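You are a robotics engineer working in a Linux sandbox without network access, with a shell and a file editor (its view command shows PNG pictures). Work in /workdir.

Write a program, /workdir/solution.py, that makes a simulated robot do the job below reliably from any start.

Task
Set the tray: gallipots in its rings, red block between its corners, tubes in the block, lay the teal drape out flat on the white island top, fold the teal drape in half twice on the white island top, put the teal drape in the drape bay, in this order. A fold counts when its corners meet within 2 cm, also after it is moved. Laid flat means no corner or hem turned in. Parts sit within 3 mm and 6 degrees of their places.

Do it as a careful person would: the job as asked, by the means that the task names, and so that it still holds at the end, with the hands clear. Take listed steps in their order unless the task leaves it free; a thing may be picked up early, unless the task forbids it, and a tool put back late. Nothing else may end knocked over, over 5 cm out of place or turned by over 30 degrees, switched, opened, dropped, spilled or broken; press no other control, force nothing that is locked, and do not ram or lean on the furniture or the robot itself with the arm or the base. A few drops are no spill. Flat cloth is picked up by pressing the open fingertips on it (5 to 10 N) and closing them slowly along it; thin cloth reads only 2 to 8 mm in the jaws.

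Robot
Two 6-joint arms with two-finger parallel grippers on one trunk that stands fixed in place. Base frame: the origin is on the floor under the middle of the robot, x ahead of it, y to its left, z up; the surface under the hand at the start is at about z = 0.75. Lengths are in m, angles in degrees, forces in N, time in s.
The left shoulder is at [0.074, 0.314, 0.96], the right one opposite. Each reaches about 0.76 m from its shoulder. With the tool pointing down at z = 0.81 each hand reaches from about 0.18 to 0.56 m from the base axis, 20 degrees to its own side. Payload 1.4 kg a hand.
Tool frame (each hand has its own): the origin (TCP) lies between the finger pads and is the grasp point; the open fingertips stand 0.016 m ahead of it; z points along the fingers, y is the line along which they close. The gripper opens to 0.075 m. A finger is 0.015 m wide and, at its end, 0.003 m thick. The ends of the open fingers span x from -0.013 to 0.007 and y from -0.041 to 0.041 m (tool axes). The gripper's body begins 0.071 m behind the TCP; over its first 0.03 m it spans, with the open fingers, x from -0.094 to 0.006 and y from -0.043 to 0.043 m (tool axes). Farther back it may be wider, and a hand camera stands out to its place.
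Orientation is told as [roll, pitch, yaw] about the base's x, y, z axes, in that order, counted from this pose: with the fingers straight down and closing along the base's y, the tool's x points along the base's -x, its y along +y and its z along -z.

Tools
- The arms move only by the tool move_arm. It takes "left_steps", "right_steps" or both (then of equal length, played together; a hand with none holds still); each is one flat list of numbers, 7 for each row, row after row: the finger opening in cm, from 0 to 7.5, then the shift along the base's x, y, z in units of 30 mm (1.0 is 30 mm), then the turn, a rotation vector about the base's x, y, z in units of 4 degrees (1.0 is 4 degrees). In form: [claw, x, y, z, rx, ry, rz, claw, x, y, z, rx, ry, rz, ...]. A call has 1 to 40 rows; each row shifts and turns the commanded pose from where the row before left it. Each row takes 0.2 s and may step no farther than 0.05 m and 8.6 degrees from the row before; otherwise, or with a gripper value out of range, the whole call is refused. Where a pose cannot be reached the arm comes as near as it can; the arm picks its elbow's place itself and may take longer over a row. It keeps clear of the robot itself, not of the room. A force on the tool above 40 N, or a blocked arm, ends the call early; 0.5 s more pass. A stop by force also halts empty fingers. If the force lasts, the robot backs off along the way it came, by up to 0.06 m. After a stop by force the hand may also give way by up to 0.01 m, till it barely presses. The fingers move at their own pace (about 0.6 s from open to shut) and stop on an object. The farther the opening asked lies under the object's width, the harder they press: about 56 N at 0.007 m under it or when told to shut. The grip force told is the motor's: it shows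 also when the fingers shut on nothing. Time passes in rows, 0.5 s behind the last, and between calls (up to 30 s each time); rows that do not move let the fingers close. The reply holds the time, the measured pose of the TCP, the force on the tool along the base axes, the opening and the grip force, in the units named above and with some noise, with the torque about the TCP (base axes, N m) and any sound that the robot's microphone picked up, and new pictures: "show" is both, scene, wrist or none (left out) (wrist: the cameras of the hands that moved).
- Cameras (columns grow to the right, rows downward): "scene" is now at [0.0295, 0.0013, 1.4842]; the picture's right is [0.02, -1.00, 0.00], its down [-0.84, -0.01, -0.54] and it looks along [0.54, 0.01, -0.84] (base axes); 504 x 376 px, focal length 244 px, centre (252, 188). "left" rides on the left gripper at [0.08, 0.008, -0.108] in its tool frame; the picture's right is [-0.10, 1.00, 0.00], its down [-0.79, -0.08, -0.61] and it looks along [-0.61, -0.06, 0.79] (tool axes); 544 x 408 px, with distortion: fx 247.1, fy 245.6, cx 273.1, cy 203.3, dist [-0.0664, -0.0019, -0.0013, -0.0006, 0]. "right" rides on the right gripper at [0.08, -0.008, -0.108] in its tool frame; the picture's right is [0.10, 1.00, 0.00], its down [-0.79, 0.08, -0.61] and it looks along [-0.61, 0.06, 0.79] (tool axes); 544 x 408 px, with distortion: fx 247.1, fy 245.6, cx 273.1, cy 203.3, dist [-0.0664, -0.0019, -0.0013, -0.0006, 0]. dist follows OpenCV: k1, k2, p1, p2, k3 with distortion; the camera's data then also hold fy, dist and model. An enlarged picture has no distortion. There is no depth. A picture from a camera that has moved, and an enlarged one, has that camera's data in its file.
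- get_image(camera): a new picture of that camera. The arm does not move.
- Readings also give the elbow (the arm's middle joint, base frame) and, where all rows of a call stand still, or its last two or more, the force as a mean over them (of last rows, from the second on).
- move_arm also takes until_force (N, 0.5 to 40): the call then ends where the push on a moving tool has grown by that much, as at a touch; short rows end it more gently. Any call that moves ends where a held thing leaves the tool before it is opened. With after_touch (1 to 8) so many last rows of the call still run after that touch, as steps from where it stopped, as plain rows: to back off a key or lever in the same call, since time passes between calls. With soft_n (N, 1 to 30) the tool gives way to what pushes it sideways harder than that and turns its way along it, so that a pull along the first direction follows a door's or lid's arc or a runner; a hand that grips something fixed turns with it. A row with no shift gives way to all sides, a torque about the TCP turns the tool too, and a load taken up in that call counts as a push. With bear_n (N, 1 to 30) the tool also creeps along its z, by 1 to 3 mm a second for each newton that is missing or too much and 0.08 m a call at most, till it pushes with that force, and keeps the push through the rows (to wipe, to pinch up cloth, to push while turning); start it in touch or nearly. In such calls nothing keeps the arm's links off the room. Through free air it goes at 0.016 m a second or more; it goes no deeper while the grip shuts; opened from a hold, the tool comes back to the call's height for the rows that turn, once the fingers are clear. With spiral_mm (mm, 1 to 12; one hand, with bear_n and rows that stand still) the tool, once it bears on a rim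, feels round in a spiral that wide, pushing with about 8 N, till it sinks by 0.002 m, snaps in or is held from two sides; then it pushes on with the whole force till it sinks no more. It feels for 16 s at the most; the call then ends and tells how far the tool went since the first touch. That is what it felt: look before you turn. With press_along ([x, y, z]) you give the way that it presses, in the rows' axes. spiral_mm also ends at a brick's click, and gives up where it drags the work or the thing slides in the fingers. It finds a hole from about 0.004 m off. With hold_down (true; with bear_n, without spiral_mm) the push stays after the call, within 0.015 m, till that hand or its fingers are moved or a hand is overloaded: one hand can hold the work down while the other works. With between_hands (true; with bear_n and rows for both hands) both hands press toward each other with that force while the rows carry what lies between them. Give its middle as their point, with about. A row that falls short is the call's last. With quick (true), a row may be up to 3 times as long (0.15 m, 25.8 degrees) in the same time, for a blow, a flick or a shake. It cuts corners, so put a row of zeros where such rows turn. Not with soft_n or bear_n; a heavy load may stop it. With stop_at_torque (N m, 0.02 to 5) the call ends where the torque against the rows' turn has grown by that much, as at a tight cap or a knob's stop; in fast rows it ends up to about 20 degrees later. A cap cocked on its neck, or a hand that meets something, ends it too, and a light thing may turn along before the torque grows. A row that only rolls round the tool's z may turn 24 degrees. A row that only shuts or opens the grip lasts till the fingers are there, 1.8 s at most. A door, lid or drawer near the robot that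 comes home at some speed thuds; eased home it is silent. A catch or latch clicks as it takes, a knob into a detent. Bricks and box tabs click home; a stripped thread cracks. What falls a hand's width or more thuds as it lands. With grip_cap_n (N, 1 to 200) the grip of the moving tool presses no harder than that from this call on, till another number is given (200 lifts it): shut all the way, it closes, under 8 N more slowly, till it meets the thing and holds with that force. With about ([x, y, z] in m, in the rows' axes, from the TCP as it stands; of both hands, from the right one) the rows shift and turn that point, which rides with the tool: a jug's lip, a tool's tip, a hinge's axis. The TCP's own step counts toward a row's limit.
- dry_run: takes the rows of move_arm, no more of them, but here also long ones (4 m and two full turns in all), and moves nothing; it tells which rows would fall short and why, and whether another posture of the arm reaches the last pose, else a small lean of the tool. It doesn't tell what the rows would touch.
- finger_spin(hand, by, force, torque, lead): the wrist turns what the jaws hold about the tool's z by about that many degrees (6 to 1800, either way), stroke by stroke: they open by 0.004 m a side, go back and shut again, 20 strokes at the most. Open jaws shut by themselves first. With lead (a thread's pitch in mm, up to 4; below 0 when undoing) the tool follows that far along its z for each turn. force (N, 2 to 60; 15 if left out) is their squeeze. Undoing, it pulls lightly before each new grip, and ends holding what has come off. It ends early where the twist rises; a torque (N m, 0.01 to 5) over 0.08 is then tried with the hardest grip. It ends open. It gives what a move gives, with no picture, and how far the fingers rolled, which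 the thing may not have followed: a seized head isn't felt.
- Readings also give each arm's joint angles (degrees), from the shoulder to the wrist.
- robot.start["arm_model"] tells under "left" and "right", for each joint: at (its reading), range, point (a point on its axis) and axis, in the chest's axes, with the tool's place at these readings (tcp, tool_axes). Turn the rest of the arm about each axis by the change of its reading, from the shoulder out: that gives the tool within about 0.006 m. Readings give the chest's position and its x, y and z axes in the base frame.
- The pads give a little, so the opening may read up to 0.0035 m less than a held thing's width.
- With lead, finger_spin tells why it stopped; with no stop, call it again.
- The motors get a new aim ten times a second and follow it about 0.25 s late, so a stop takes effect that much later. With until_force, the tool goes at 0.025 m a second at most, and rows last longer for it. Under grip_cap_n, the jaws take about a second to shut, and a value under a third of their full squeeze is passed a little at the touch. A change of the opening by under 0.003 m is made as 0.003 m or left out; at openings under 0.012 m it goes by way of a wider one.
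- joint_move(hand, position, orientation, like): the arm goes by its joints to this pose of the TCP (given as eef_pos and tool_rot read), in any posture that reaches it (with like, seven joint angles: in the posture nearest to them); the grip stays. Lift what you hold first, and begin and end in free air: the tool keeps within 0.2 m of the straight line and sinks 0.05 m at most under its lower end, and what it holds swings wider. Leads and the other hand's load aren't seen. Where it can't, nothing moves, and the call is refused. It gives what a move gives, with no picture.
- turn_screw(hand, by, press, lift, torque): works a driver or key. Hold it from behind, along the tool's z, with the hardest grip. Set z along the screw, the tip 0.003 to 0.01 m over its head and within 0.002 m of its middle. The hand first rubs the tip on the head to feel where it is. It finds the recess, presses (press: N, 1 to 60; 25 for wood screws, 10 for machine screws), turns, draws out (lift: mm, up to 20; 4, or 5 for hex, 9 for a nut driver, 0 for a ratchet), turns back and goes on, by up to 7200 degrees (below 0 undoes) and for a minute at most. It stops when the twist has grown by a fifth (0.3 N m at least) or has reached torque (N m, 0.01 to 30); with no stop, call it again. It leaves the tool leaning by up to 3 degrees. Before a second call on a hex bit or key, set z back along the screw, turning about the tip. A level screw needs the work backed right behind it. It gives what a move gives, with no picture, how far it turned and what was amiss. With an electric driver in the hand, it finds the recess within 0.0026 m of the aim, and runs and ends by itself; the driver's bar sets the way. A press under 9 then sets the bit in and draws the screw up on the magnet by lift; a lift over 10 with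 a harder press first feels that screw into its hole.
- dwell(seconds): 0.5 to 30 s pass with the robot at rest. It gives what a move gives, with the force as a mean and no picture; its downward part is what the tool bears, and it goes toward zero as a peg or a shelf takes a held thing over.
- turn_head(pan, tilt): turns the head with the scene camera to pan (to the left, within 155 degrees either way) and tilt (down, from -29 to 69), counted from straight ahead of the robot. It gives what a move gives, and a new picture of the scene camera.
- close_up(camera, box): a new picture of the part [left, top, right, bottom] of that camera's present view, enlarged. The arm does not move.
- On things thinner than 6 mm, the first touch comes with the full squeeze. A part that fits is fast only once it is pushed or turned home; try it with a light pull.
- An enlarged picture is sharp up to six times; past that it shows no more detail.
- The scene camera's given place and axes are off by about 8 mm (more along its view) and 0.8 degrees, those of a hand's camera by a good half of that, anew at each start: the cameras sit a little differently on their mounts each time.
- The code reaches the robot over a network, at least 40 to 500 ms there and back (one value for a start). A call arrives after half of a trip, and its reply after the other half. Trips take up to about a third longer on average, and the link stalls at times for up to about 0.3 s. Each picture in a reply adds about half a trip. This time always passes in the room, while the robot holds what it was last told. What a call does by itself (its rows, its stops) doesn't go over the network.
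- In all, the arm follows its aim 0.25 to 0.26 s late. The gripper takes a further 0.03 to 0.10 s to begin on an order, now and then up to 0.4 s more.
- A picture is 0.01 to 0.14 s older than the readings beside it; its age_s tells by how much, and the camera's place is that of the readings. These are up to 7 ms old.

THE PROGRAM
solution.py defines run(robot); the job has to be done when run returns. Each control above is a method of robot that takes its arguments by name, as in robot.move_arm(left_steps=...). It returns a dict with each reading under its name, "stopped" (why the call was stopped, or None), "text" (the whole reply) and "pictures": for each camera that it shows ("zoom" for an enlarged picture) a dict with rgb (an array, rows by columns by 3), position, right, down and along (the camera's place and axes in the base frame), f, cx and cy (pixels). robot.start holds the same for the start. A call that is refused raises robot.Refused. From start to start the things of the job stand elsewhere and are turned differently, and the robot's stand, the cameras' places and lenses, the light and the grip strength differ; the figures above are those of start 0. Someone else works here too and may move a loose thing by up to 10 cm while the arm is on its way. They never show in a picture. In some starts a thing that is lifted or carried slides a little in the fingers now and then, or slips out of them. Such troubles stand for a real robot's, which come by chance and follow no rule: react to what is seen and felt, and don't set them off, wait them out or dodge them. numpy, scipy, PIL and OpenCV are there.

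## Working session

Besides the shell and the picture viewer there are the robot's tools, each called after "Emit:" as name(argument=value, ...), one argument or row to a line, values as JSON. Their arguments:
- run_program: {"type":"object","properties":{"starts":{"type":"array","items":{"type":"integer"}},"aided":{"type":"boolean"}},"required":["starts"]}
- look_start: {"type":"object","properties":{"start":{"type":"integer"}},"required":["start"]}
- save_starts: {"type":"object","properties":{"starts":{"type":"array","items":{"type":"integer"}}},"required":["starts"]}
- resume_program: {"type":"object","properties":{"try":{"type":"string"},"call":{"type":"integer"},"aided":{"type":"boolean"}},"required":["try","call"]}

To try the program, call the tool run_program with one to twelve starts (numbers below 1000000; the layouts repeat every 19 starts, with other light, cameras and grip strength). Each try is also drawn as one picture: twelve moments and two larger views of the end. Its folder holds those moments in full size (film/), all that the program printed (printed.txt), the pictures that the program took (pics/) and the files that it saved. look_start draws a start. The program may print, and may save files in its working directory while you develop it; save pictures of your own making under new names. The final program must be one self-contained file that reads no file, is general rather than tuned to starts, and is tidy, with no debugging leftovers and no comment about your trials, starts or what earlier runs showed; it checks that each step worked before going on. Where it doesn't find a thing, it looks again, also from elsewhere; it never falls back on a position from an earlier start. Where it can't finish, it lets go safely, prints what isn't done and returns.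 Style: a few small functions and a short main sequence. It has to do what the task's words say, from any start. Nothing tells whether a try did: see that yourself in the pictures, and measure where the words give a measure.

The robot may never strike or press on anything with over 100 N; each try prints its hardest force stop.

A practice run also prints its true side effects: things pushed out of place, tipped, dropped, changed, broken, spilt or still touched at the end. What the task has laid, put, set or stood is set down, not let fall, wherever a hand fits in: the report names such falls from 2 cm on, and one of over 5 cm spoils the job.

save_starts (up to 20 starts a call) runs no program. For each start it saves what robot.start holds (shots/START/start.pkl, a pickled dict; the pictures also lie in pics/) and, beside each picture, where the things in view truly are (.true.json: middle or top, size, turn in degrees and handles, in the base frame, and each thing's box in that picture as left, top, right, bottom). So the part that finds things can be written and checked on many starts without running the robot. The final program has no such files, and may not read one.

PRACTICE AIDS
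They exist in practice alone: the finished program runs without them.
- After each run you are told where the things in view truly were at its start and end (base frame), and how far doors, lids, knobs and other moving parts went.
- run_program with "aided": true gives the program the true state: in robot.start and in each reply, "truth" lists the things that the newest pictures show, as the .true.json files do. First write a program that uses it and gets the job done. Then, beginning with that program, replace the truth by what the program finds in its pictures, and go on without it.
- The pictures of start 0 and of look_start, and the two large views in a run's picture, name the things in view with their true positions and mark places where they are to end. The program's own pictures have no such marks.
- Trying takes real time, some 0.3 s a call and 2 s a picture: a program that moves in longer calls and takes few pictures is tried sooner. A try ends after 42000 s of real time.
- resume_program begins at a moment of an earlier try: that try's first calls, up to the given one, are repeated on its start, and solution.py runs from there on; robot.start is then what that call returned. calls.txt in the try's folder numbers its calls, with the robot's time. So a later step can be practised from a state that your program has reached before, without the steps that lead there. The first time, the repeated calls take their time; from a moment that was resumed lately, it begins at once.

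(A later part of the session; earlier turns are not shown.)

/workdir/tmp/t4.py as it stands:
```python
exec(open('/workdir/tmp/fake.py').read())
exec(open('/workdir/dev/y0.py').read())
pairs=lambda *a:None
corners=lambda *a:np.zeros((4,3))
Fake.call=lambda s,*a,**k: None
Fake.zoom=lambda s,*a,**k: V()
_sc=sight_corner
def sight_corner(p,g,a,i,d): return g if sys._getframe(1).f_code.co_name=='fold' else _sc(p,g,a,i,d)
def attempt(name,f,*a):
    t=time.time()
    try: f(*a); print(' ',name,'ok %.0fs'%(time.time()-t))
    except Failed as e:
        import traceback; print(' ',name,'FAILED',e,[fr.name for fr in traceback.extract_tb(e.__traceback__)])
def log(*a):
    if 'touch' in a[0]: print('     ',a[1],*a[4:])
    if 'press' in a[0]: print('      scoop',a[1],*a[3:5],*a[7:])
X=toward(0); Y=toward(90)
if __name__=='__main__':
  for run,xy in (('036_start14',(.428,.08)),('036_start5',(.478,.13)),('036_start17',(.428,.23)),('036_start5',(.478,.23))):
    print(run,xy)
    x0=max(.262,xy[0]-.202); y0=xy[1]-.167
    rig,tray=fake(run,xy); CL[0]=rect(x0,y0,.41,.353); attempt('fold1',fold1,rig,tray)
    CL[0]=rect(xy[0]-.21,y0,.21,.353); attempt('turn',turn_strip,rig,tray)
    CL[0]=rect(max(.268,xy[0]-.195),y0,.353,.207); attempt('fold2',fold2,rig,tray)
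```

```bash
cd /workdir && cat dev/p3_parts.py; cat dev/e23.py
```

```text
# ---------------------------------------------------------------- seeing the parts

def circle(radius, z, count=36):
    angles = np.linspace(0, 2 * np.pi, count, endpoint=False)
    return np.c_[radius * np.cos(angles), radius * np.sin(angles), np.full(count, z)]


def darkness(view):
    return -np.log(np.max(colours(view), axis=0) + 30) / 2


def redness(view):
    red, green, _ = colours(view)
    return (red - green) / (red + green + 20)


def pinkness(view):
    tint = redness(view)
    return 3.5 * cv2.GaussianBlur(np.maximum(tint, 0) * ~grown(tint > 0.33, max(2, round(0.0012 * view.lens[0, 0] / 0.17))), (0, 0), 0.8)


class Part:
    """A kind of part. Its frame is in the middle of its foot; `shape` spans what stands out in `tint`."""

    def __init__(self, name, size, shape, tint, grip_at, sunk, foot=TOP):
        self.name, self.size, self.shape, self.tint = name, np.array(size), np.vstack(shape), tint
        self.grip_at, self.sunk, self.foot = grip_at, sunk, foot

    def balls(self, pose):
        """Balls that cover the part."""
        spare = np.maximum(self.size - self.size[0], 0.008) / 2
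        middles = [[0, y, self.size[2] / 2 + z] for y in spare[1] * np.linspace(-1, 1, 3)
                   for z in spare[2] * np.linspace(-1, 1, 4)]
        return np.c_[placed(pose, middles), np.full(len(middles), self.size[0] / 2)]


GALLIPOT = Part("gallipot", [0.042, 0.042, 0.03], circle(0.0201, 0.03), darkness, 0.027, MARK_HEIGHT)
BLOCK = Part("red block", [0.032, 0.06, 0.028],
             [[x, y, z] for x in (-0.0159, 0.0159) for y in (-0.0298, 0.0298) for z in (0, 0.028)], redness, 0.026, MARK_HEIGHT)
TUBE = Part("tube", [0.018, 0.018, 0.08], [circle(0.0068, 0.019), circle(0.0068, 0.0385)], pinkness, 0.072, 0.023, FLOOR)
HOLE = Part("hole", [0.018, 0.018, 0], circle(0.009, 0), darkness, 0, 0)
HOLES = np.array([[0, -0.016, 0.005], [0, 0.016, 0.005]])


def hull_sides(pixels):
    """The corners of the convex hull of some pixels, with each side's run and outward normal."""
    corners = pixels[cv2.convexHull(pixels.astype(np.float32), returnPoints=False)[:, 0]]
    runs = np.roll(corners, -1, axis=0) - corners
    return corners, runs, unit(runs[:, ::-1] * [1, -1] + 1e-9)


def edges_round(view, tint, pixels, reach, skip):
    """The clearest edges, so many pixels in or out from a hull, that lie against something light.

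    Sides between two corners that are marked in `skip` are left out.
    """
    corners, runs, normals = hull_sides(pixels)
    skip = np.isin(corners[:, 0], pixels[skip, 0])
    ends = np.r_[0, np.cumsum(np.linalg.norm(runs, axis=1) * ~(skip & np.roll(skip, -1)))]
    places = np.interp(np.linspace(0, ends[-1], 120, endpoint=False), ends, np.arange(len(ends)))
    side, steps = places.astype(int), np.arange(-reach - 2, reach + 2.1, 0.5)
    lines = (corners[side] + runs[side] * (places % 1)[:, None])[:, None] + normals[side][:, None] * steps[:, None]
    profile = sample(tint, lines)
    fall = profile[:, :-6] - profile[:, 6:]
    best, top = fall.argmax(1), fall.max(1)
    weight = np.maximum(fall - 0.6 * top[:, None], 0) * (np.abs(np.arange(fall.shape[1]) - best[:, None]) < 5)
    edges = np.einsum("ij,ijk->ik", weight, lines[:, 3:-3]) / (weight.sum(1, keepdims=True) + 1e-9)
    beyond = sample(view.rgb[..., 0], (edges + 2 * normals[side])[None])[0]
    return edges[(top > 0.07) & (best % (fall.shape[1] - 1) > 0) & (beyond > 50) & view.shows(edges)]


def fit_part(views, part, pose, doubts, footless=False):
    """The part's pose near a guess that is doubtful by so much along and about its axes; or None."""
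    shape, doubts, change = part.shape, np.array(doubts), np.zeros(6)
    skip = footless & (shape[:, 2] < shape[:, 2].max())
    tints = {view: part.tint(view) for view in views}
    pixel = {view: np.linalg.norm(placed(pose, shape.mean(0)) - view.origin) / view.lens[0, 0] for view in views}

    def moved(change):
        return pose @ frame(UP * part.grip_at + change[:3], turn(change[3:])) @ frame(-UP * part.grip_at)

    def misses(view, change):
        corners, _, normals = hull_sides(view.project(placed(moved(change), shape)))
        return (edges[view] @ normals.T - (corners * normals).sum(1)).max(1) * pixel[view]

    def costs(change):
        return np.concatenate([scale * np.arctan(misses(view, change) / scale) / (pixel[view] + 0.0005)
                               for view in views] + [change / doubts])
    for reach in (0.008, 0.004, 0.002, 0.0012):
        edges = {view: edges_round(view, tints[view], view.project(placed(moved(change), shape)), reach / pixel[view], skip)
                 for view in views}
        if min(map(len, edges.values())) < 30:
            return None
        scale = max(reach / 3, *pixel.values())
        change = least_squares(costs, change, x_scale=doubts, max_nfev=15).x
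    spare = [np.sum(np.abs(misses(view, change)) < max(0.0004, pixel[view])) - 40 - 15000 * pixel[view] for view in views]
    QUALITY[:] = np.round(spare).astype(int).tolist()
    return moved(change) if min(spare) > 0 else None


QUALITY = []


def rim_guesses(view, low, high):
    """Where round things that are dark inside show, between two corners of a level patch."""
    grid = grid_of(*map(np.arange, low[:2], high[:2], [0.0015] * 2), TOP + GALLIPOT.size[2])
    dark, votes = view.sample(darkness(view), grid), 0
    for way in circle(1 / 0.0015, 0, 24)[:, :2]:
        inner, outer = (np.roll(dark, -np.round(way * radius).astype(int), (0, 1)) for radius in (0.016, 0.025))
        votes = votes + np.clip((inner - outer) / 0.15, -0.5, 1) / 24
    votes = cv2.GaussianBlur(votes, (0, 0), 1.5)
    peaks = (votes >= cv2.dilate(votes, np.ones((15, 15)))) & (votes > 0.5) & view.shows(view.project(grid))
    return [frame(level(point, TOP)) for point in grid[peaks]]


def patch_guesses(view, part):
    """Where patches of the part's tint and of about its size show."""
    for blob in blobs(part.tint(view) > 0.25, 12):
        points = view.on_level(pixels_of(blob), part.foot + part.shape[:, 2].mean())
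        middle, sides, angle = cv2.minAreaRect(flat_points(points))
        if 0.5 < min(sides) / np.ptp(part.shape[:, 0]) < 2.5:
            yaw = wrapped(angle + 90 * (sides[0] > sides[1]), 180) if part is BLOCK else 0
            yield frame(level(middle, part.foot), turn(UP * np.radians(yaw)))


def find_parts(view, part, low, high, height_doubt=0.0003, known=()):
    """The poses of all parts of a kind that stand between two corners of a level patch."""
    guesses = rim_guesses(view, low - 0.03, high + 0.03) if part is GALLIPOT else patch_guesses(view, part)
    doubts = [0.01, 0.01, height_doubt, 1e-3, 1e-3, 0.3 if part is BLOCK else 1e-3]
    poses = (fit_part([view], part, guess, doubts) for guess in (*known, *guesses)
             if np.all((low[:2] < guess[:2, 3]) & (guess[:2, 3] < high[:2])))
    return [pose for pose in poses if pose is not None]


def around(point, radius):
    return point + radius * np.vstack([np.eye(3), -np.eye(3)])


def apart(a, b):
    return np.linalg.norm((a - b)[..., :2], axis=-1)


def nearest(poses, point):
    return min(poses, key=lambda pose: apart(pose[:3, 3], point), default=None)


def upright(point, yaw):
    return frame(point, turn(UP * np.radians(yaw)))


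def survey_parts(rig, tray):
    """The poses of the parts on and beside the tray, kind by kind, as the head sees them."""
    low, high = tray[:3, 3] - [0.13, 0.15, 0], tray[:3, 3] + [0.48, 0.3, 0]
    view = rig.zoom([low, high, level([low[0], high[1]], TOP + 0.06), level([high[0], low[1]], TOP)])
    return {part: find_parts(view, part, low, high) for part in (GALLIPOT, BLOCK, TUBE)}


def sight_hole(view, tray, hole):
    """The tray's frame, shifted across the line of sight so that this hole lies where it shows."""
    for part, place, doubt in ((BLOCK, CORNERS, 0.004), (HOLE, hole + UP * TUBE.sunk, 0.0007)):
        seen = fit_part([view], part, tray @ frame(place), [doubt] * 3 + [0.001, 0.001, 0.02], True)
        if seen is not None:
            sight = unit(seen[:3, 3] - view.origin)
            tray = shifted(tray, np.cross(sight, np.cross(seen[:3, 3] - placed(tray, place), sight)))
    return tray


# ---------------------------------------------------------------- setting the parts

PLACES = [(GALLIPOT, RINGS[1]), (GALLIPOT, RINGS[0]), (BLOCK, CORNERS), (TUBE, CORNERS + HOLES[0]), (TUBE, CORNERS + HOLES[1])]
FINGER = [[-0.002, 0.012], [-0.008, 0], [0.003, 0], [-0.02, -0.02], [-0.006, -0.02], [0.008, -0.02],
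          [-0.038, -0.045], [-0.02, -0.045], [0, -0.045], [0.018, -0.045]]


def rim_balls(tray):
    rim = np.vstack([np.linspace(a, b, 24) for a, b in zip(TRAY_RIM, np.roll(TRAY_RIM, 1, axis=0))])
    return np.c_[placed(tray, rim) - UP * 0.006, np.full(len(rim), 0.01)]


def finger_balls(hand, opening):
    points = [[x, side * (opening / 2 + 0.001), z] for x, z in FINGER for side in (-1, 1)]
    return np.c_[placed(hand, points), np.full(len(points), 0.005)]


def backed(hand, distance):
    return shifted(hand, unit(UP - hand[:3, 2]) * distance)


def choose_part(rig, tray, step):
    """Where the part for this step stands; all else on the table becomes an obstacle."""
    part, place = PLACES[step]
    for _ in head_views(rig):
        found = survey_parts(rig, tray)
        log('NOTE survey', [len(x) for x in found.values()])
        done = [kind.balls(tray @ frame(spot)) for kind, spot in PLACES[:step]]
        loose = [pose for pose in found[part]
                 if all(kind is not part or apart(pose[:3, 3], placed(tray, spot)) > 0.02 for kind, spot in PLACES[:step])]
        chosen = nearest(loose, placed(tray, place))
        if chosen is not None:
            others = [kind.balls(pose) for kind in found for pose in found[kind] if apart(pose[:3, 3], chosen[:3, 3]) > 0.02]
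            rig.left.obstacles = np.vstack([rim_balls(tray), *done, *others])
            return chosen
    raise Failed(f"no {part.name} was found standing free")


def choose_grasp(arm, part, pose):
    """The handiest pose of the hand round a part that leaves the fingers room."""
    point = placed(pose, UP * part.grip_at)
    yaws = arm.bearing(point) + np.array([0, -25, 25, -50, 50, -75, 75])
    if part is BLOCK:
        yaws = [wrapped(heading(pose[:3, 0]), 180)]
    hands = (hand_pose(point, yaw, lean) for yaw in yaws for lean in range(0, 51, 5))
    return easiest(arm, ([hand, shifted(hand, UP * 0.04), backed(hand, 0.09)] for hand in hands
                         if ball_gap(finger_balls(hand, arm.opening), arm.obstacles) > -0.005 * (part is BLOCK)))[0]


def check_held(arm, part):
    if abs(arm.width - part.size[1]) > 0.005:
        raise Slipped(f"the {part.name} is not in the fingers")


def take(rig, arm, part, pose):
    """Closes in on a part, looking at it again and again, and lifts it; returns its pose in the hand."""
    arm.opening = min(OPEN, part.size[1] + 0.02)
    hand = choose_grasp(arm, part, pose)
    rig.travel({arm: backed(hand, 0.09)})
    for back in (0.035, 0, None):
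        view = rig.zoom(around(placed(pose, part.shape.mean(0)), 0.05), arm)
        doubt = 0.03 if back else 0.012
        seen = nearest(find_parts(view, part, pose[:3, 3] - doubt, pose[:3, 3] + doubt, 0.01, [pose] * (not back)), pose[:3, 3])
        log('NOTE see', part.name, view.n, QUALITY, None if seen is None else (seen[:3, 3] * 1000).round(1))
        if seen is None:
            raise Slipped(f"the {part.name} is not where it was seen")
        twist = wrapped(heading(seen[:3, 1]) - heading(hand[:3, 1]), 180) if part is BLOCK else 0
        hand = frame(placed(seen, UP * part.grip_at), turn(UP * np.radians(twist)) @ hand[:3, :3])
        pose = upright(seen[:3, 3], heading(hand[:3, 1]) - 90)
        if back is not None:
            if rig.move({arm: [backed(hand, back)]}, speed=0.06):
                raise Slipped(f"the hand met something on its way to the {part.name}")
            rig.settle({arm: backed(hand, back)}, 0.002, 2)
    held = np.linalg.inv(arm.pose) @ pose
    held[1, 3] = 0
    rig.grip([arm], 0, grip_cap_n=20)
    log('NOTE width', arm.width, 'lean', np.degrees(np.arccos(-hand[2, 2])).round(), 'J3', np.degrees(arm.angles[2]).round())
    check_held(arm, part)
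    rig.move({arm: [shifted(hand, UP * 0.042)]}, speed=0.05)
    check_held(arm, part)
    return held


def bring(rig, arm, part, held, tray, place):
    """Carries the part over its place, no higher than need be; returns how it is to be turned on the tray."""
    spins = {GALLIPOT: (0, -25, -50, -90), BLOCK: (0, 180), TUBE: (-50, -70, -90)}[part]
    hand = np.linalg.inv(held)
    end, = easiest(arm, ([tray @ upright(place, spin) @ hand] for spin in spins))
    start = arm.pose
    for height in TOP + np.array([0.046, 0.07, 0.1]):
        way = np.linspace(level((start @ held)[:3, 3], height), level(placed(tray, place), height), 40)
        below = apart(way[:, None], arm.obstacles[:, :3]).min(0) < part.size[1] / 2 + arm.obstacles[:, 3] + 0.008
        if np.max(arm.obstacles[below, 2:].sum(1), initial=0) < height - 0.004:
            break
    over = shifted(end, UP * max(height - (end @ held)[2, 3], part.sunk + 0.03))
    rig.move({arm: [backed(start, height - (start @ held)[2, 3]), over]}, speed=0.12)
    check_held(arm, part)
    return heading((np.linalg.inv(tray) @ end @ held)[:3, 0])


def watch(rig, part, pose, tray, goal, doubts, footless):
    """The poses of a part, or None, and of the tray, as the left hand sees them; both hands look at a tube."""
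    points, views = np.vstack([around(placed(at, UP * 0.02), 0.055) for at in (pose, tray @ goal)]), []
    for arm in rig.arms if part is TUBE else [rig.left]:
        view = rig.zoom(points, arm)
        if part is TUBE:
            seen = sight_hole(view, tray, goal[:3, 3])
        else:
            whole = rig.look(arm)
            marks = sight_marks(whole, tray, 0.01)
            seen = whole.pose @ np.linalg.inv(marks[0]) if marks else tray
        log('NOTE place', view.n, (gap(tray @ goal, seen @ goal) * 1000).round(1)[:3])
        tray = seen if arm is rig.left else tray
        view.pose = tray @ np.linalg.inv(seen) @ view.pose
        views.append(view)
    seen = fit_part(views, part, pose, doubts, footless)
    if seen is None and part is TUBE:
        seen = fit_part(views[1:], part, pose, doubts, footless)
    log('NOTE part', QUALITY, None if seen is None else (gap(pose, seen) * ([1000] * 3 + [57.3] * 3)).round(1))
    check(part, tray, pose if seen is None else seen)
    return seen, tray


def levers_of(arm, point):
    """How a point that rides with the hand moves as base, shoulder and elbow turn."""
    joints, axes, _ = arm.chain(arm.angles + arm.offsets)
    return np.cross(axes, point - joints)[:3].T


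def line_up(rig, arm, foot, mouth, play):
    """Sets base and elbow so that the shoulder alone takes a point in the hand to a mouth just below it.

    Slow joints go in jerks, so this is done by trial; returns the number of trials.
    """
    way = np.sign(arm.way[:3])
    for count in range(80):
        point = placed(arm.pose, foot)
        levers, above = levers_of(arm, point), point[2] - mouth[2]
        short = np.linalg.solve(levers, mouth - point)
        aside = np.linalg.norm(levers - np.outer(levers[:, 1], levers[2] / levers[2, 1]), axis=0)
        step = np.clip(short * 0.7, -0.006, 0.006) * (np.abs(short) * aside > play)
        step[1] = (np.sign(0.011 - above) + np.sign(0.002 - above)) * 0.0006 / levers[2, 1]
        log('creep', (1000 * (point - mouth)).round(1), (short * aside * 1000).round(1), np.degrees(arm.aim - arm.angles).round(2))
        if not (step.any() or way.any()) or arm.width < 0.005:
            break
        rig.play({arm: [arm.aim + np.r_[step + (np.sign(step) - way) * FRICTION[:3] / 2, 0, 0, 0]]})
        way, arm.way = np.sign(step), np.zeros(6)
    log('NOTE creep', count, (1000 * (point - mouth)).round(1))
    return count


def sink(rig, arm, foot, ends):
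    """Takes a point in the hand through these places with the wrist at rest; returns how far it fell short."""
    point, aim, aims = placed(arm.pose, foot), arm.aim, []
    levers = levers_of(arm, point)
    for run in np.diff([point, *ends], axis=0):
        count = 1 + int(np.linalg.norm(run) / 0.004)
        step = np.r_[np.linalg.solve(levers, run) / count, 0, 0, 0]
        way = np.sign(step) * (np.abs(step) > 0.002)
        aim, arm.way = aim + (way - arm.way) * FRICTION / 2, way
        aims += [aim + step * (index + 1) for index in range(count)]
        aim = aims[-1]
    rig.play({arm: aims})
    log('NOTE sink', (1000 * (placed(arm.pose, foot) - ends[-1])).round(1))
    return (placed(arm.pose, foot) - ends[-1])[2]


def put(rig, arm, part, held, tray, goal):
    """Lowers the held part into its place, looking at both on the way; begins anew if it catches on the rim."""
    for _ in range(8):
        for looks in range(6):
            seen, tray = watch(rig, part, arm.pose @ held, tray, goal, [0.004, 0.002, 0.004, 0.02, 0.05, 0.02], part is TUBE)
            held = held if seen is None else np.linalg.inv(arm.pose) @ seen
            mouth, foot = placed(tray @ goal, UP * part.sunk), held[:3, 3]
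            arc = levers_of(arm, mouth)[:, 1] / levers_of(arm, mouth)[2, 1]
            if not looks:
                over = upright(mouth + arc * 0.013, heading((tray @ goal)[:3, 0]))
                rig.move({arm: [over @ np.linalg.inv(held)]}, speed=0.05)
            trials = line_up(rig, arm, foot, mouth, 0.0004 + 0.0001 * looks if part is TUBE and looks else 0.001)
            check_held(arm, part)
            if looks and (not trials or part is not TUBE):
                break
        point, depth = placed(arm.pose, foot), min(part.sunk, 0.008)
        if sink(rig, arm, foot, [point - arc * (point[2] - mouth[2] + 0.0015), mouth - UP * depth]) < depth / 2:
            sink(rig, arm, foot, [mouth - UP * (part.sunk - 0.001)])
            return tray
        rig.move({arm: [shifted(arm.pose, UP * 0.022)]}, speed=0.05, learn=False)
    raise Failed(f"the {part.name} does not go into its place")


def sits(rig, arm, part, tray, goal):
    """Lets go of the part, and tells whether it stands upright in its place."""
    rig.grip([arm], min(OPEN, part.size[1] + 0.012))
    rig.move({arm: [shifted(arm.pose, UP * 0.035)]}, speed=0.05, learn=False)
    pose, tray = watch(rig, part, tray @ goal, tray, goal, [0.004, 0.004, 0.0002, 0.1, 0.1, 0.1], True)
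    if pose is None:
        return False
    off = gap(tray @ goal @ frame(UP * part.size[2] / 2), pose @ frame(UP * part.size[2] / 2))
    log('NOTE sits', (off * ([1000] * 3 + [57.3] * 3)).round(1))
    return np.linalg.norm(off[:3]) < 0.004 and np.linalg.norm(off[3:]) < (0.2 if part is TUBE else 0.1)


def withdraw(rig, arm):
    """Opens the fingers and takes the hand up and back to its resting place."""
    if arm.opening == 0:
        rig.grip([arm], min(OPEN, arm.width + 0.014))
    rig.move({arm: [backed(arm.pose, max(0, TOP + 0.125 - arm.point[2]))]}, speed=0.12)
    rig.travel({arm: rest_pose(arm)})


def set_part(rig, tray, step):
    part, place = PLACES[step]
    arm = rig.left
    for _ in range(6):
        try:
            pose = choose_part(rig, tray, step)
            if part is TUBE:
                rig.travel({rig.right: hand_pose(placed(tray, place) + UP * 0.16 - toward(50) * 0.19, 50, 17)})
            held = take(rig, arm, part, pose)
            goal = upright(place, bring(rig, arm, part, held, tray, place))
            seated = sits(rig, arm, part, put(rig, arm, part, held, tray, goal), goal)
        except Slipped as e:
            log('NOTE SLIPPED', e)
            seated = False
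        for hand in rig.arms if part is TUBE else [arm]:
            withdraw(rig, hand)
        if seated:
            return
    raise Failed(f"a {part.name} would not sit in its place")
NAMES={GALLIPOT:'steel gallipot',BLOCK:'red tube block',TUBE:'flushing tube'}
def check(part,tray,pose):
    if not TRUTH: return
    O=level(np.array(TRUTH['transfer tray'][0]['centre'])+[-0.1277,-0.0012,0],FLOOR); c=placed(np.linalg.inv(tray)@pose,UP*part.size[2]/2)
    if part is TUBE: O=np.array(TRUTH['red tube block'][0]['centre'])-UP*0.014-CORNERS
    t=min(TRUTH[NAMES[part]],key=lambda t:np.linalg.norm(t['centre']-O-c))
    log('NOTE    true-est',((t['centre']-O-c)*1000).round(1),'tilt',t['tilt'])
def guarded(f):
    def run(robot):
        try: f(robot)
        except Exception as e:
            import traceback; log('NOTE FAILED',repr(e),[(fr.name,fr.lineno) for fr in traceback.extract_tb(e.__traceback__)])
    return run
@guarded
def run(robot):
    rig,tray=begin(robot); L,R=rig.arms
    for step in range(STEP[0],5): set_part(rig,tray,step); dump(rig,f'step{step}',tray=tray,step=step+1)
    survey_parts(rig,tray); rig.zoom(placed(tray,[[-0.04,0.14,0],[0.06,-0.14,0.05]])); dump(rig,'parts',tray=tray)
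```

```bash
cd /workdir && cat tmp/g.sh tmp/h.sh tmp/vm.py tmp/dev.py; df -h /workdir | tail -1
```

```text
#!/bin/bash
# g.sh RUN [pattern to drop]
cd /workdir; for d in runs/$1*; do echo "== ${d#runs/}"; grep -E "^(DRAPE|NOTE)|reach,|stopped|left the" $d/log.txt | grep -v -E "NOTE probe|${2:-zzzz}" | sed -E "s/ \| .* (stopped in|left hand out|right hand out)/ \1/; s/\{'top_z': ([0-9.]*), 'lies_open': /\1 /; s/NOTE //; s/array|np.float64//g; s/approached as far as the arm can: //; s/; the commanded pose.*//; s/[][(),}]/ /g; s/ +/ /g; s/\b0\.([0-9])/.\1/g" | uniq | cut -c1-170; done
#!/bin/bash
cd /workdir; tmp/g.sh $1 | grep -E "^==|creep|sink|sits|SLIP|FAIL|width|stopped|left the|None" | sed -E 's/^creep ([0-9]+) [^ ]+ [^ ]+ ([^ ]+) /c\1@\2/; s/^width ([^ ]*) lean ([0-9]*).*/w\1 L\2/; s/^sink/S/' | awk '{printf "%s|", $0} /sits|==|FAIL/{print ""}' | cut -c1-${2:-400}
# vm.py cols scale run:n run:n ... (n may be 'z' for all scene zooms after call 24, 'last')
exec(open('/workdir/tmp/dev.py').read())
cols,sc=int(sys.argv[1]),float(sys.argv[2]); ims=[]
for a in sys.argv[3:]:
    run,ns=a.split(':'); run=glob.glob(f'/workdir/runs/{run.replace("_","_start")}')[0].split('/')[-1]
    for n in ns.split(','):
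        V=views(run)
        if n=='z': L=[k for k in V if k>24 and lv(run,k).d['side'] is None and lv(run,k).lens[0,0]>300]
        elif n=='w': L=[k for k in V if k>24 and lv(run,k).d['side']]
        elif n[0]=='-': L=[V[int(n)]]
        else: L=[int(n)]
        for k in L:
            im=cv2.resize(bgr(lv(run,k)),None,fx=sc,fy=sc,interpolation=cv2.INTER_AREA); cv2.putText(im,f'{a.split(":")[0]}#{k}',(3,12),0,0.42,(0,0,255)); ims.append(im)
tile(ims,cols)
import sys,glob,pickle,numpy as np,cv2
np.set_printoptions(precision=4,suppress=True,linewidth=200)
src=''.join(open(f).read() for f in sorted(glob.glob('/workdir/dev/p[0-9]_*.py')))
exec(compile(src,'sol','exec'),globals())
def lv(run,n,true=True):
    d=pickle.load(open(f'/workdir/runs/{run}/view_{n:03d}.pkl','rb'))
    v=View(d['picture'],lambda c:d['pose'],d.get('cast',np.ones(3))); v.d=d
    return v
def bgr(v): return np.clip(v.rgb[...,::-1],0,255).astype(np.uint8).copy()
def tile(ims,cols,out='/workdir/tmp/m.png'):
    h=max(i.shape[0] for i in ims); w=max(i.shape[1] for i in ims); rows=-(-len(ims)//cols)
    M=np.zeros((rows*h,cols*w,3),np.uint8)
    for k,im in enumerate(ims):
        if im.ndim==2: im=np.dstack([im]*3)
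        r,c=divmod(k,cols); M[r*h:r*h+im.shape[0],c*w:c*w+im.shape[1]]=im
    cv2.imwrite(out,M)
def dots(im,px,col=(0,0,255),sc=1,r=0):
    for p in np.reshape(px,(-1,2)):
        q=(p+0.5)*sc-0.5
        if r: cv2.circle(im,(int(round(q[0])),int(round(q[1]))),r,col,1)
        elif 0<=round(q[1])<im.shape[0] and 0<=round(q[0])<im.shape[1]: im[int(round(q[1])),int(round(q[0]))]=col
    return im

def mkarm(d):
    d=dict(obstacles=np.zeros((0,4)))|d
    a=Arm.__new__(Arm); a.__dict__.update(d); return a
def arm_of(v): return mkarm(v.d['state'][0 if v.d['side']=='left' else 1])
def views(run): return sorted(int(f.split('_')[-1][:-4]) for f in glob.glob(f'/workdir/runs/{run}/view_*.pkl'))
/dev/vda        252G  5.3G   76G   7% /
```

```bash
cd /workdir && python3 tmp/vm.py 6 0.55 045_0:z 045_9:z && tmp/g.sh 045_start0 "press|clearance" | head -70
```

```text
== 045_start0
scoop left .0027 taken .0257 reach .031
scoop right .0027 taken .0269 reach .0296
touch left .0019 -.0021 .0007 roll -.0
touch right .0018 -.0008 -.0001 roll -1.0
slide .5978 -.0219 .7635 .009 .0007 0. .014 -.0014 -.0006 
DRAPE 262 29 758 261 -307 751 669 -328 751 673 28 751 .763 1.0 
flat flat True sides .3358 .4061 .3541 .4098 AB DC AD BC AC BD 336 356 411 408 541 531 
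scoop right .0023 taken .0255 reach .0162
scoop left .0008 taken .0283 reach .0145
scoop left .0023 taken .0292 reach .013
DRAPE 268 27 934 274 -303 931 448 -338 751 461 17 751 .948 .52 
free right 10. -20. -13. 3. 
DRAPE 268 27 934 274 -303 931 448 -338 751 461 17 751 .948 .52 
free left 14. 17. 7. -0. 
closer .0177
DRAPE 376 12 829 364 -317 833 448 -338 751 460 17 751 .851 .51 
free right 4. -2. -9. 1. 
DRAPE 376 12 829 364 -317 833 448 -338 751 460 17 751 .851 .51 
free left 2. 2. 10. 2. 
closer .0213
DRAPE 410 8 793 398 -319 795 448 -338 751 460 17 751 .815 .5 
free right 2. -1. -7. -0. 
DRAPE 410 8 793 398 -319 795 448 -338 751 460 17 751 .815 .5 
free left -1. 2. 9. 3. 
closer .0234
touch left .0027 -.0009 .0032 roll -6.0 lean 15.0 J3 59.0
touch right .0025 -.0025 .0009 roll -12.0 lean .0 J3 95.0
DRAPE 423 13 752 413 -316 753 446 -338 751 460 13 751 .775 .51 
down -37 0 1 -33 22 2 
DRAPE 423 13 752 413 -316 753 446 -338 751 460 13 751 .775 .51 
DRAPE 452 9 783 430 -321 768 456 -337 751 462 16 751 .783 .5 
DRAPE 471 14 756 455 -325 767 456 -337 751 462 17 751 .768 .51 
fold1 flat False sides .3592 .2078 .3442 .2041 AB DC AD BC AC BD 339 354 10 20 351 342 
DRAPE 471 14 756 455 -325 767 456 -337 751 462 17 751 .768 .51 
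landed 9 -3 5 -1 12 16 
DRAPE 285 19 755 621 -17 767 633 -17 751 284 10 751 .768 .5 
turned flat False sides .2016 .3595 .202 .3492 AB DC AD BC AC BD 338 350 9 20 349 338 
DRAPE 285 19 755 621 -17 767 633 -17 751 284 10 751 .768 .5 
turned 1 9 4 -12 0 16 
scoop right .002 taken .0309 reach .0174
scoop left .002 taken .028 reach .0138
DRAPE 268 1 903 419 -1 768 434 3 751 239 -179 751 .915 .32 
free right None None
DRAPE 268 1 903 419 -1 768 434 3 751 239 -179 751 .915 .32 
free left 13. 17. 8. -2. 
closer -.0002
DRAPE 364 6 820 419 -1 768 434 3 751 246 -181 751 .839 .31 
free right 45. -16. 58. -194. 
DRAPE 364 6 820 419 -1 768 434 3 751 246 -181 751 .839 .31 
free left 1. 4. 9. 3. 
closer .0229
DRAPE 389 -4 794 419 1 768 433 6 751 289 -180 788 .813 .27 
free right 11. 5. 199. -9. 
DRAPE 389 -4 794 419 1 768 433 6 751 289 -180 787 .813 .27 
free left 0. 3. 10. 3. 
closer .0232
touch left .0045 -.0013 .0001 roll -11.0 lean 16.0 J3 55.0
touch right -.0047 -.0005 .0001 roll -10.0 lean -35.0 J3 91.0
DRAPE 402 -2 758 421 9 755 434 8 751 318 -185 792 .795 .26 
down 84 183 -34 -13 1 4 
DRAPE 402 -2 758 421 9 755 434 8 751 318 -185 792 .795 .26 
DRAPE 399 11 770 425 5 766 438 7 751 311 -189 789 .794 .26 
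DRAPE 458 15 755 428 7 762 441 6 751 311 -188 789 .789 .27 
fold2 flat False sides .1923 .1688 .2038 .1963 AB DC AD BC AC BD 31 236 252 17 19 229 
DRAPE 458 15 755 428 7 762 441 6 751 311 -188 789 .789 .27 
packet -13 1 11 17 9 4 -130 -194 38 
DRAPE 522 -157 759 519 -114 763 518 -127 751 335 22 787 .788 .28 
twisted flat False sides .1699 .202 .2127 .1929 AB DC AD BC AC BD 43 238 260 17 31 230 
DRAPE 522 -157 759 519 -114 763 518 -127 751 335 22 787 .788 .28 
```

View /workdir/tmp/m.png

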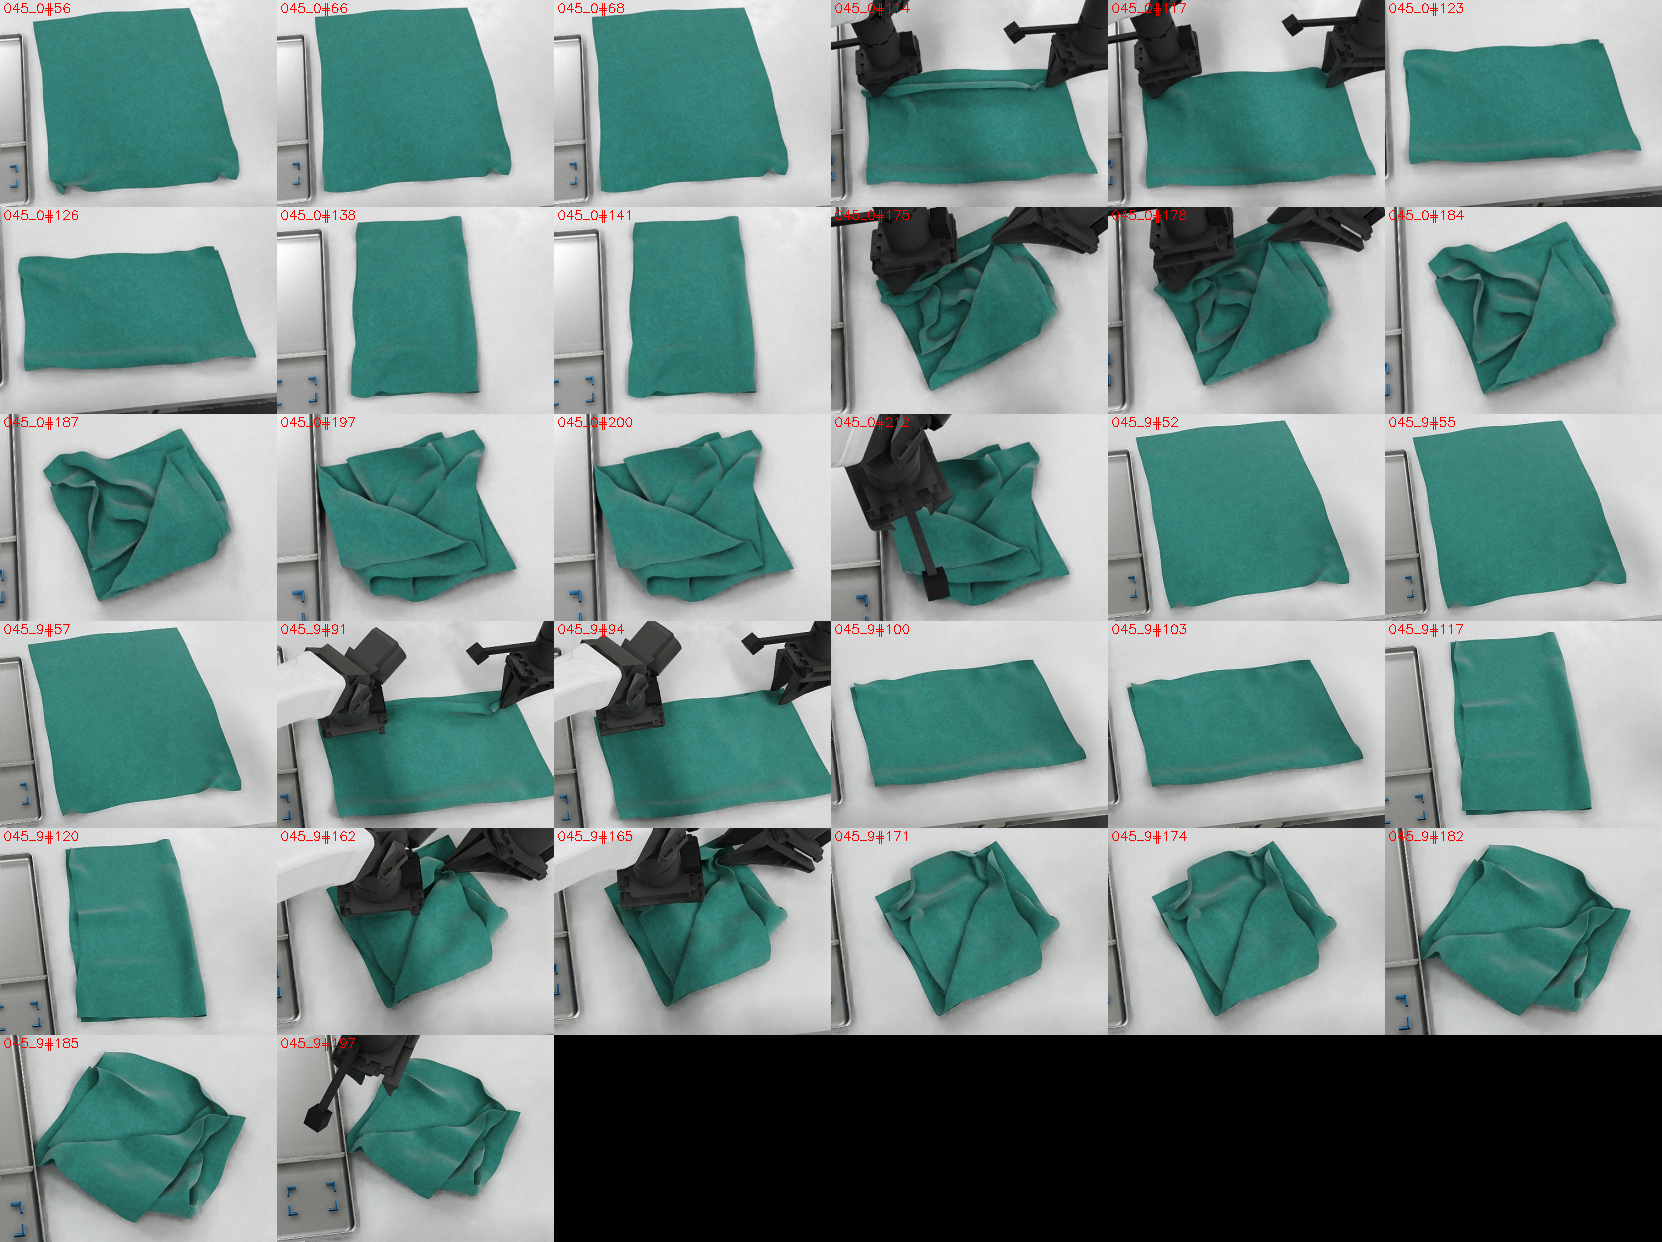

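```bash
cd /workdir && cat tmp/fake.py tmp/t5.py; for s in 9 4 11 0; do tmp/g.sh 045_start$s | grep -E "^==|landed|^fold1"; done
```

```text
# kinematics-only harness: exec() it, then rig,tray=fake('036_start14'); CL[0]= corner list
exec(open('/workdir/tmp/dev.py').read())
import time
def log(*a):
    if VERB[0]: print(*a)
VERB=[False]; CL=[None]; STAT={}
def probe(*a): pass
def dump(*a,**k): pass
class V:
    def refresh(s): pass
def outline_of(c): return np.vstack([np.linspace(a,b,200) for a,b in zip(c,np.roll(c,-1,0))])
def teal_outline(view,z=CLOTH): return outline_of(np.array([level(p,CLOTH) for p in CL[0]]))
def survey_drape(rig): return teal_outline(None)
class Fake(Rig):
    def look(s,arm=None): return V()
    def play(s,aims,openings=None,**o):
        c=s.clearance(aims); fn=sys._getframe(1); names=[]
        while fn: names.append(fn.f_code.co_name); fn=fn.f_back
        names='<'.join(n for n in names[:5] if n not in('move','<module>'))
        if c<0.03: print('   clearance %.3f'%c,names)
        for a,L in aims.items():
            pushing=np.abs(L[-1]-a.goal).max()>0.015 if hasattr(a,'goal') else False
            for q in L:
                h=a.hull(q)[:len(HAND_BALLS)]; st=(np.abs(h[:,:3])-h[:,3:]-[.17,.44,.852]).max(1).min()
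                t=a.hull(q+a.offsets); ob=ball_gap(t,a.obstacles)
                if st<0 or (ob<-0.002 and not pushing): print('   %s stand %.3f obstacle %.3f'%(a.side,st,ob),names); break
            j3=np.degrees(min(q[2] for q in L))
            if j3<38: print('   %s J3 %.0f'%(a.side,j3),names)
            a.aim=L[-1]; a.angles=a.goal.copy(); a.told=a.forward(a.angles)[0]
            if openings: a.opening=openings[a][-1]
            a.width=max(a.opening,0.002)
def fake(run,tray_xy=None):
    st=pickle.load(open(f'/workdir/runs/{run}/cal.pkl','rb'))
    rig=Fake.__new__(Fake); rig.left,rig.right=rig.arms=[mkarm(d) for d in st['arms']]
    tray=st['tray'] if tray_xy is None else tray_frame([tray_xy[0]-0.128,tray_xy[1],0])
    rim=np.vstack([np.linspace(a,b,16) for a,b in zip(TRAY_RIM,np.roll(TRAY_RIM,1,0))])
    for a in rig.arms: a.obstacles=np.vstack([np.c_[placed(tray,rim)-UP*0.008,np.full(64,0.014)],[[*placed(tray,CORNERS+[0,s,z]),0.016] for s in(-0.015,0.015) for z in (0.072,0.05)]])
    return rig,tray
def rect(x,y,lx,ly,yaw=0): return [np.array([x,y,0])+toward(yaw)*a+toward(yaw-90)*b for a,b in((0,0),(0,ly),(lx,ly),(lx,0))]
__name__='x'
exec(open('/workdir/tmp/t4.py').read())
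for run,xy in (('036_start14',(.428,.08)),('036_start5',(.478,.13)),('036_start17',(.428,.23)),('036_start5',(.478,.23))):
    print(run,xy); y0=xy[1]-.167
    rig,tray=fake(run,xy); CL[0]=rect(.25,y0,.18,.205); attempt('twist',turn_packet,rig,tray)
    CL[0]=rect(.318,y0,.205,.18); attempt('stow',stow,rig,tray)
# near hem on saved starts
for k in range(19):
    st=pickle.load(open(f'/workdir/shots/{k}/start.pkl','rb'))
== 045_start9
fold1 flat False sides .3574 .2045 .3446 .1997 AB DC AD BC AC BD 337 352 11 18 344 345 
landed 5 -8 7 -9 7 15 
== 045_start4
fold1 flat False sides .358 .2064 .3495 .1905 AB DC AD BC AC BD 344 354 4 21 358 340 
landed -1 4 1 -2 14 16 
== 045_start11
fold1 flat False sides .3555 .2028 .3557 .1934 AB DC AD BC AC BD 342 357 12 16 358 341 
landed -7 1 10 -2 16 2 
== 045_start0
fold1 flat False sides .3592 .2078 .3442 .2041 AB DC AD BC AC BD 339 354 10 20 351 342 
landed 9 -3 5 -1 12 16 
```

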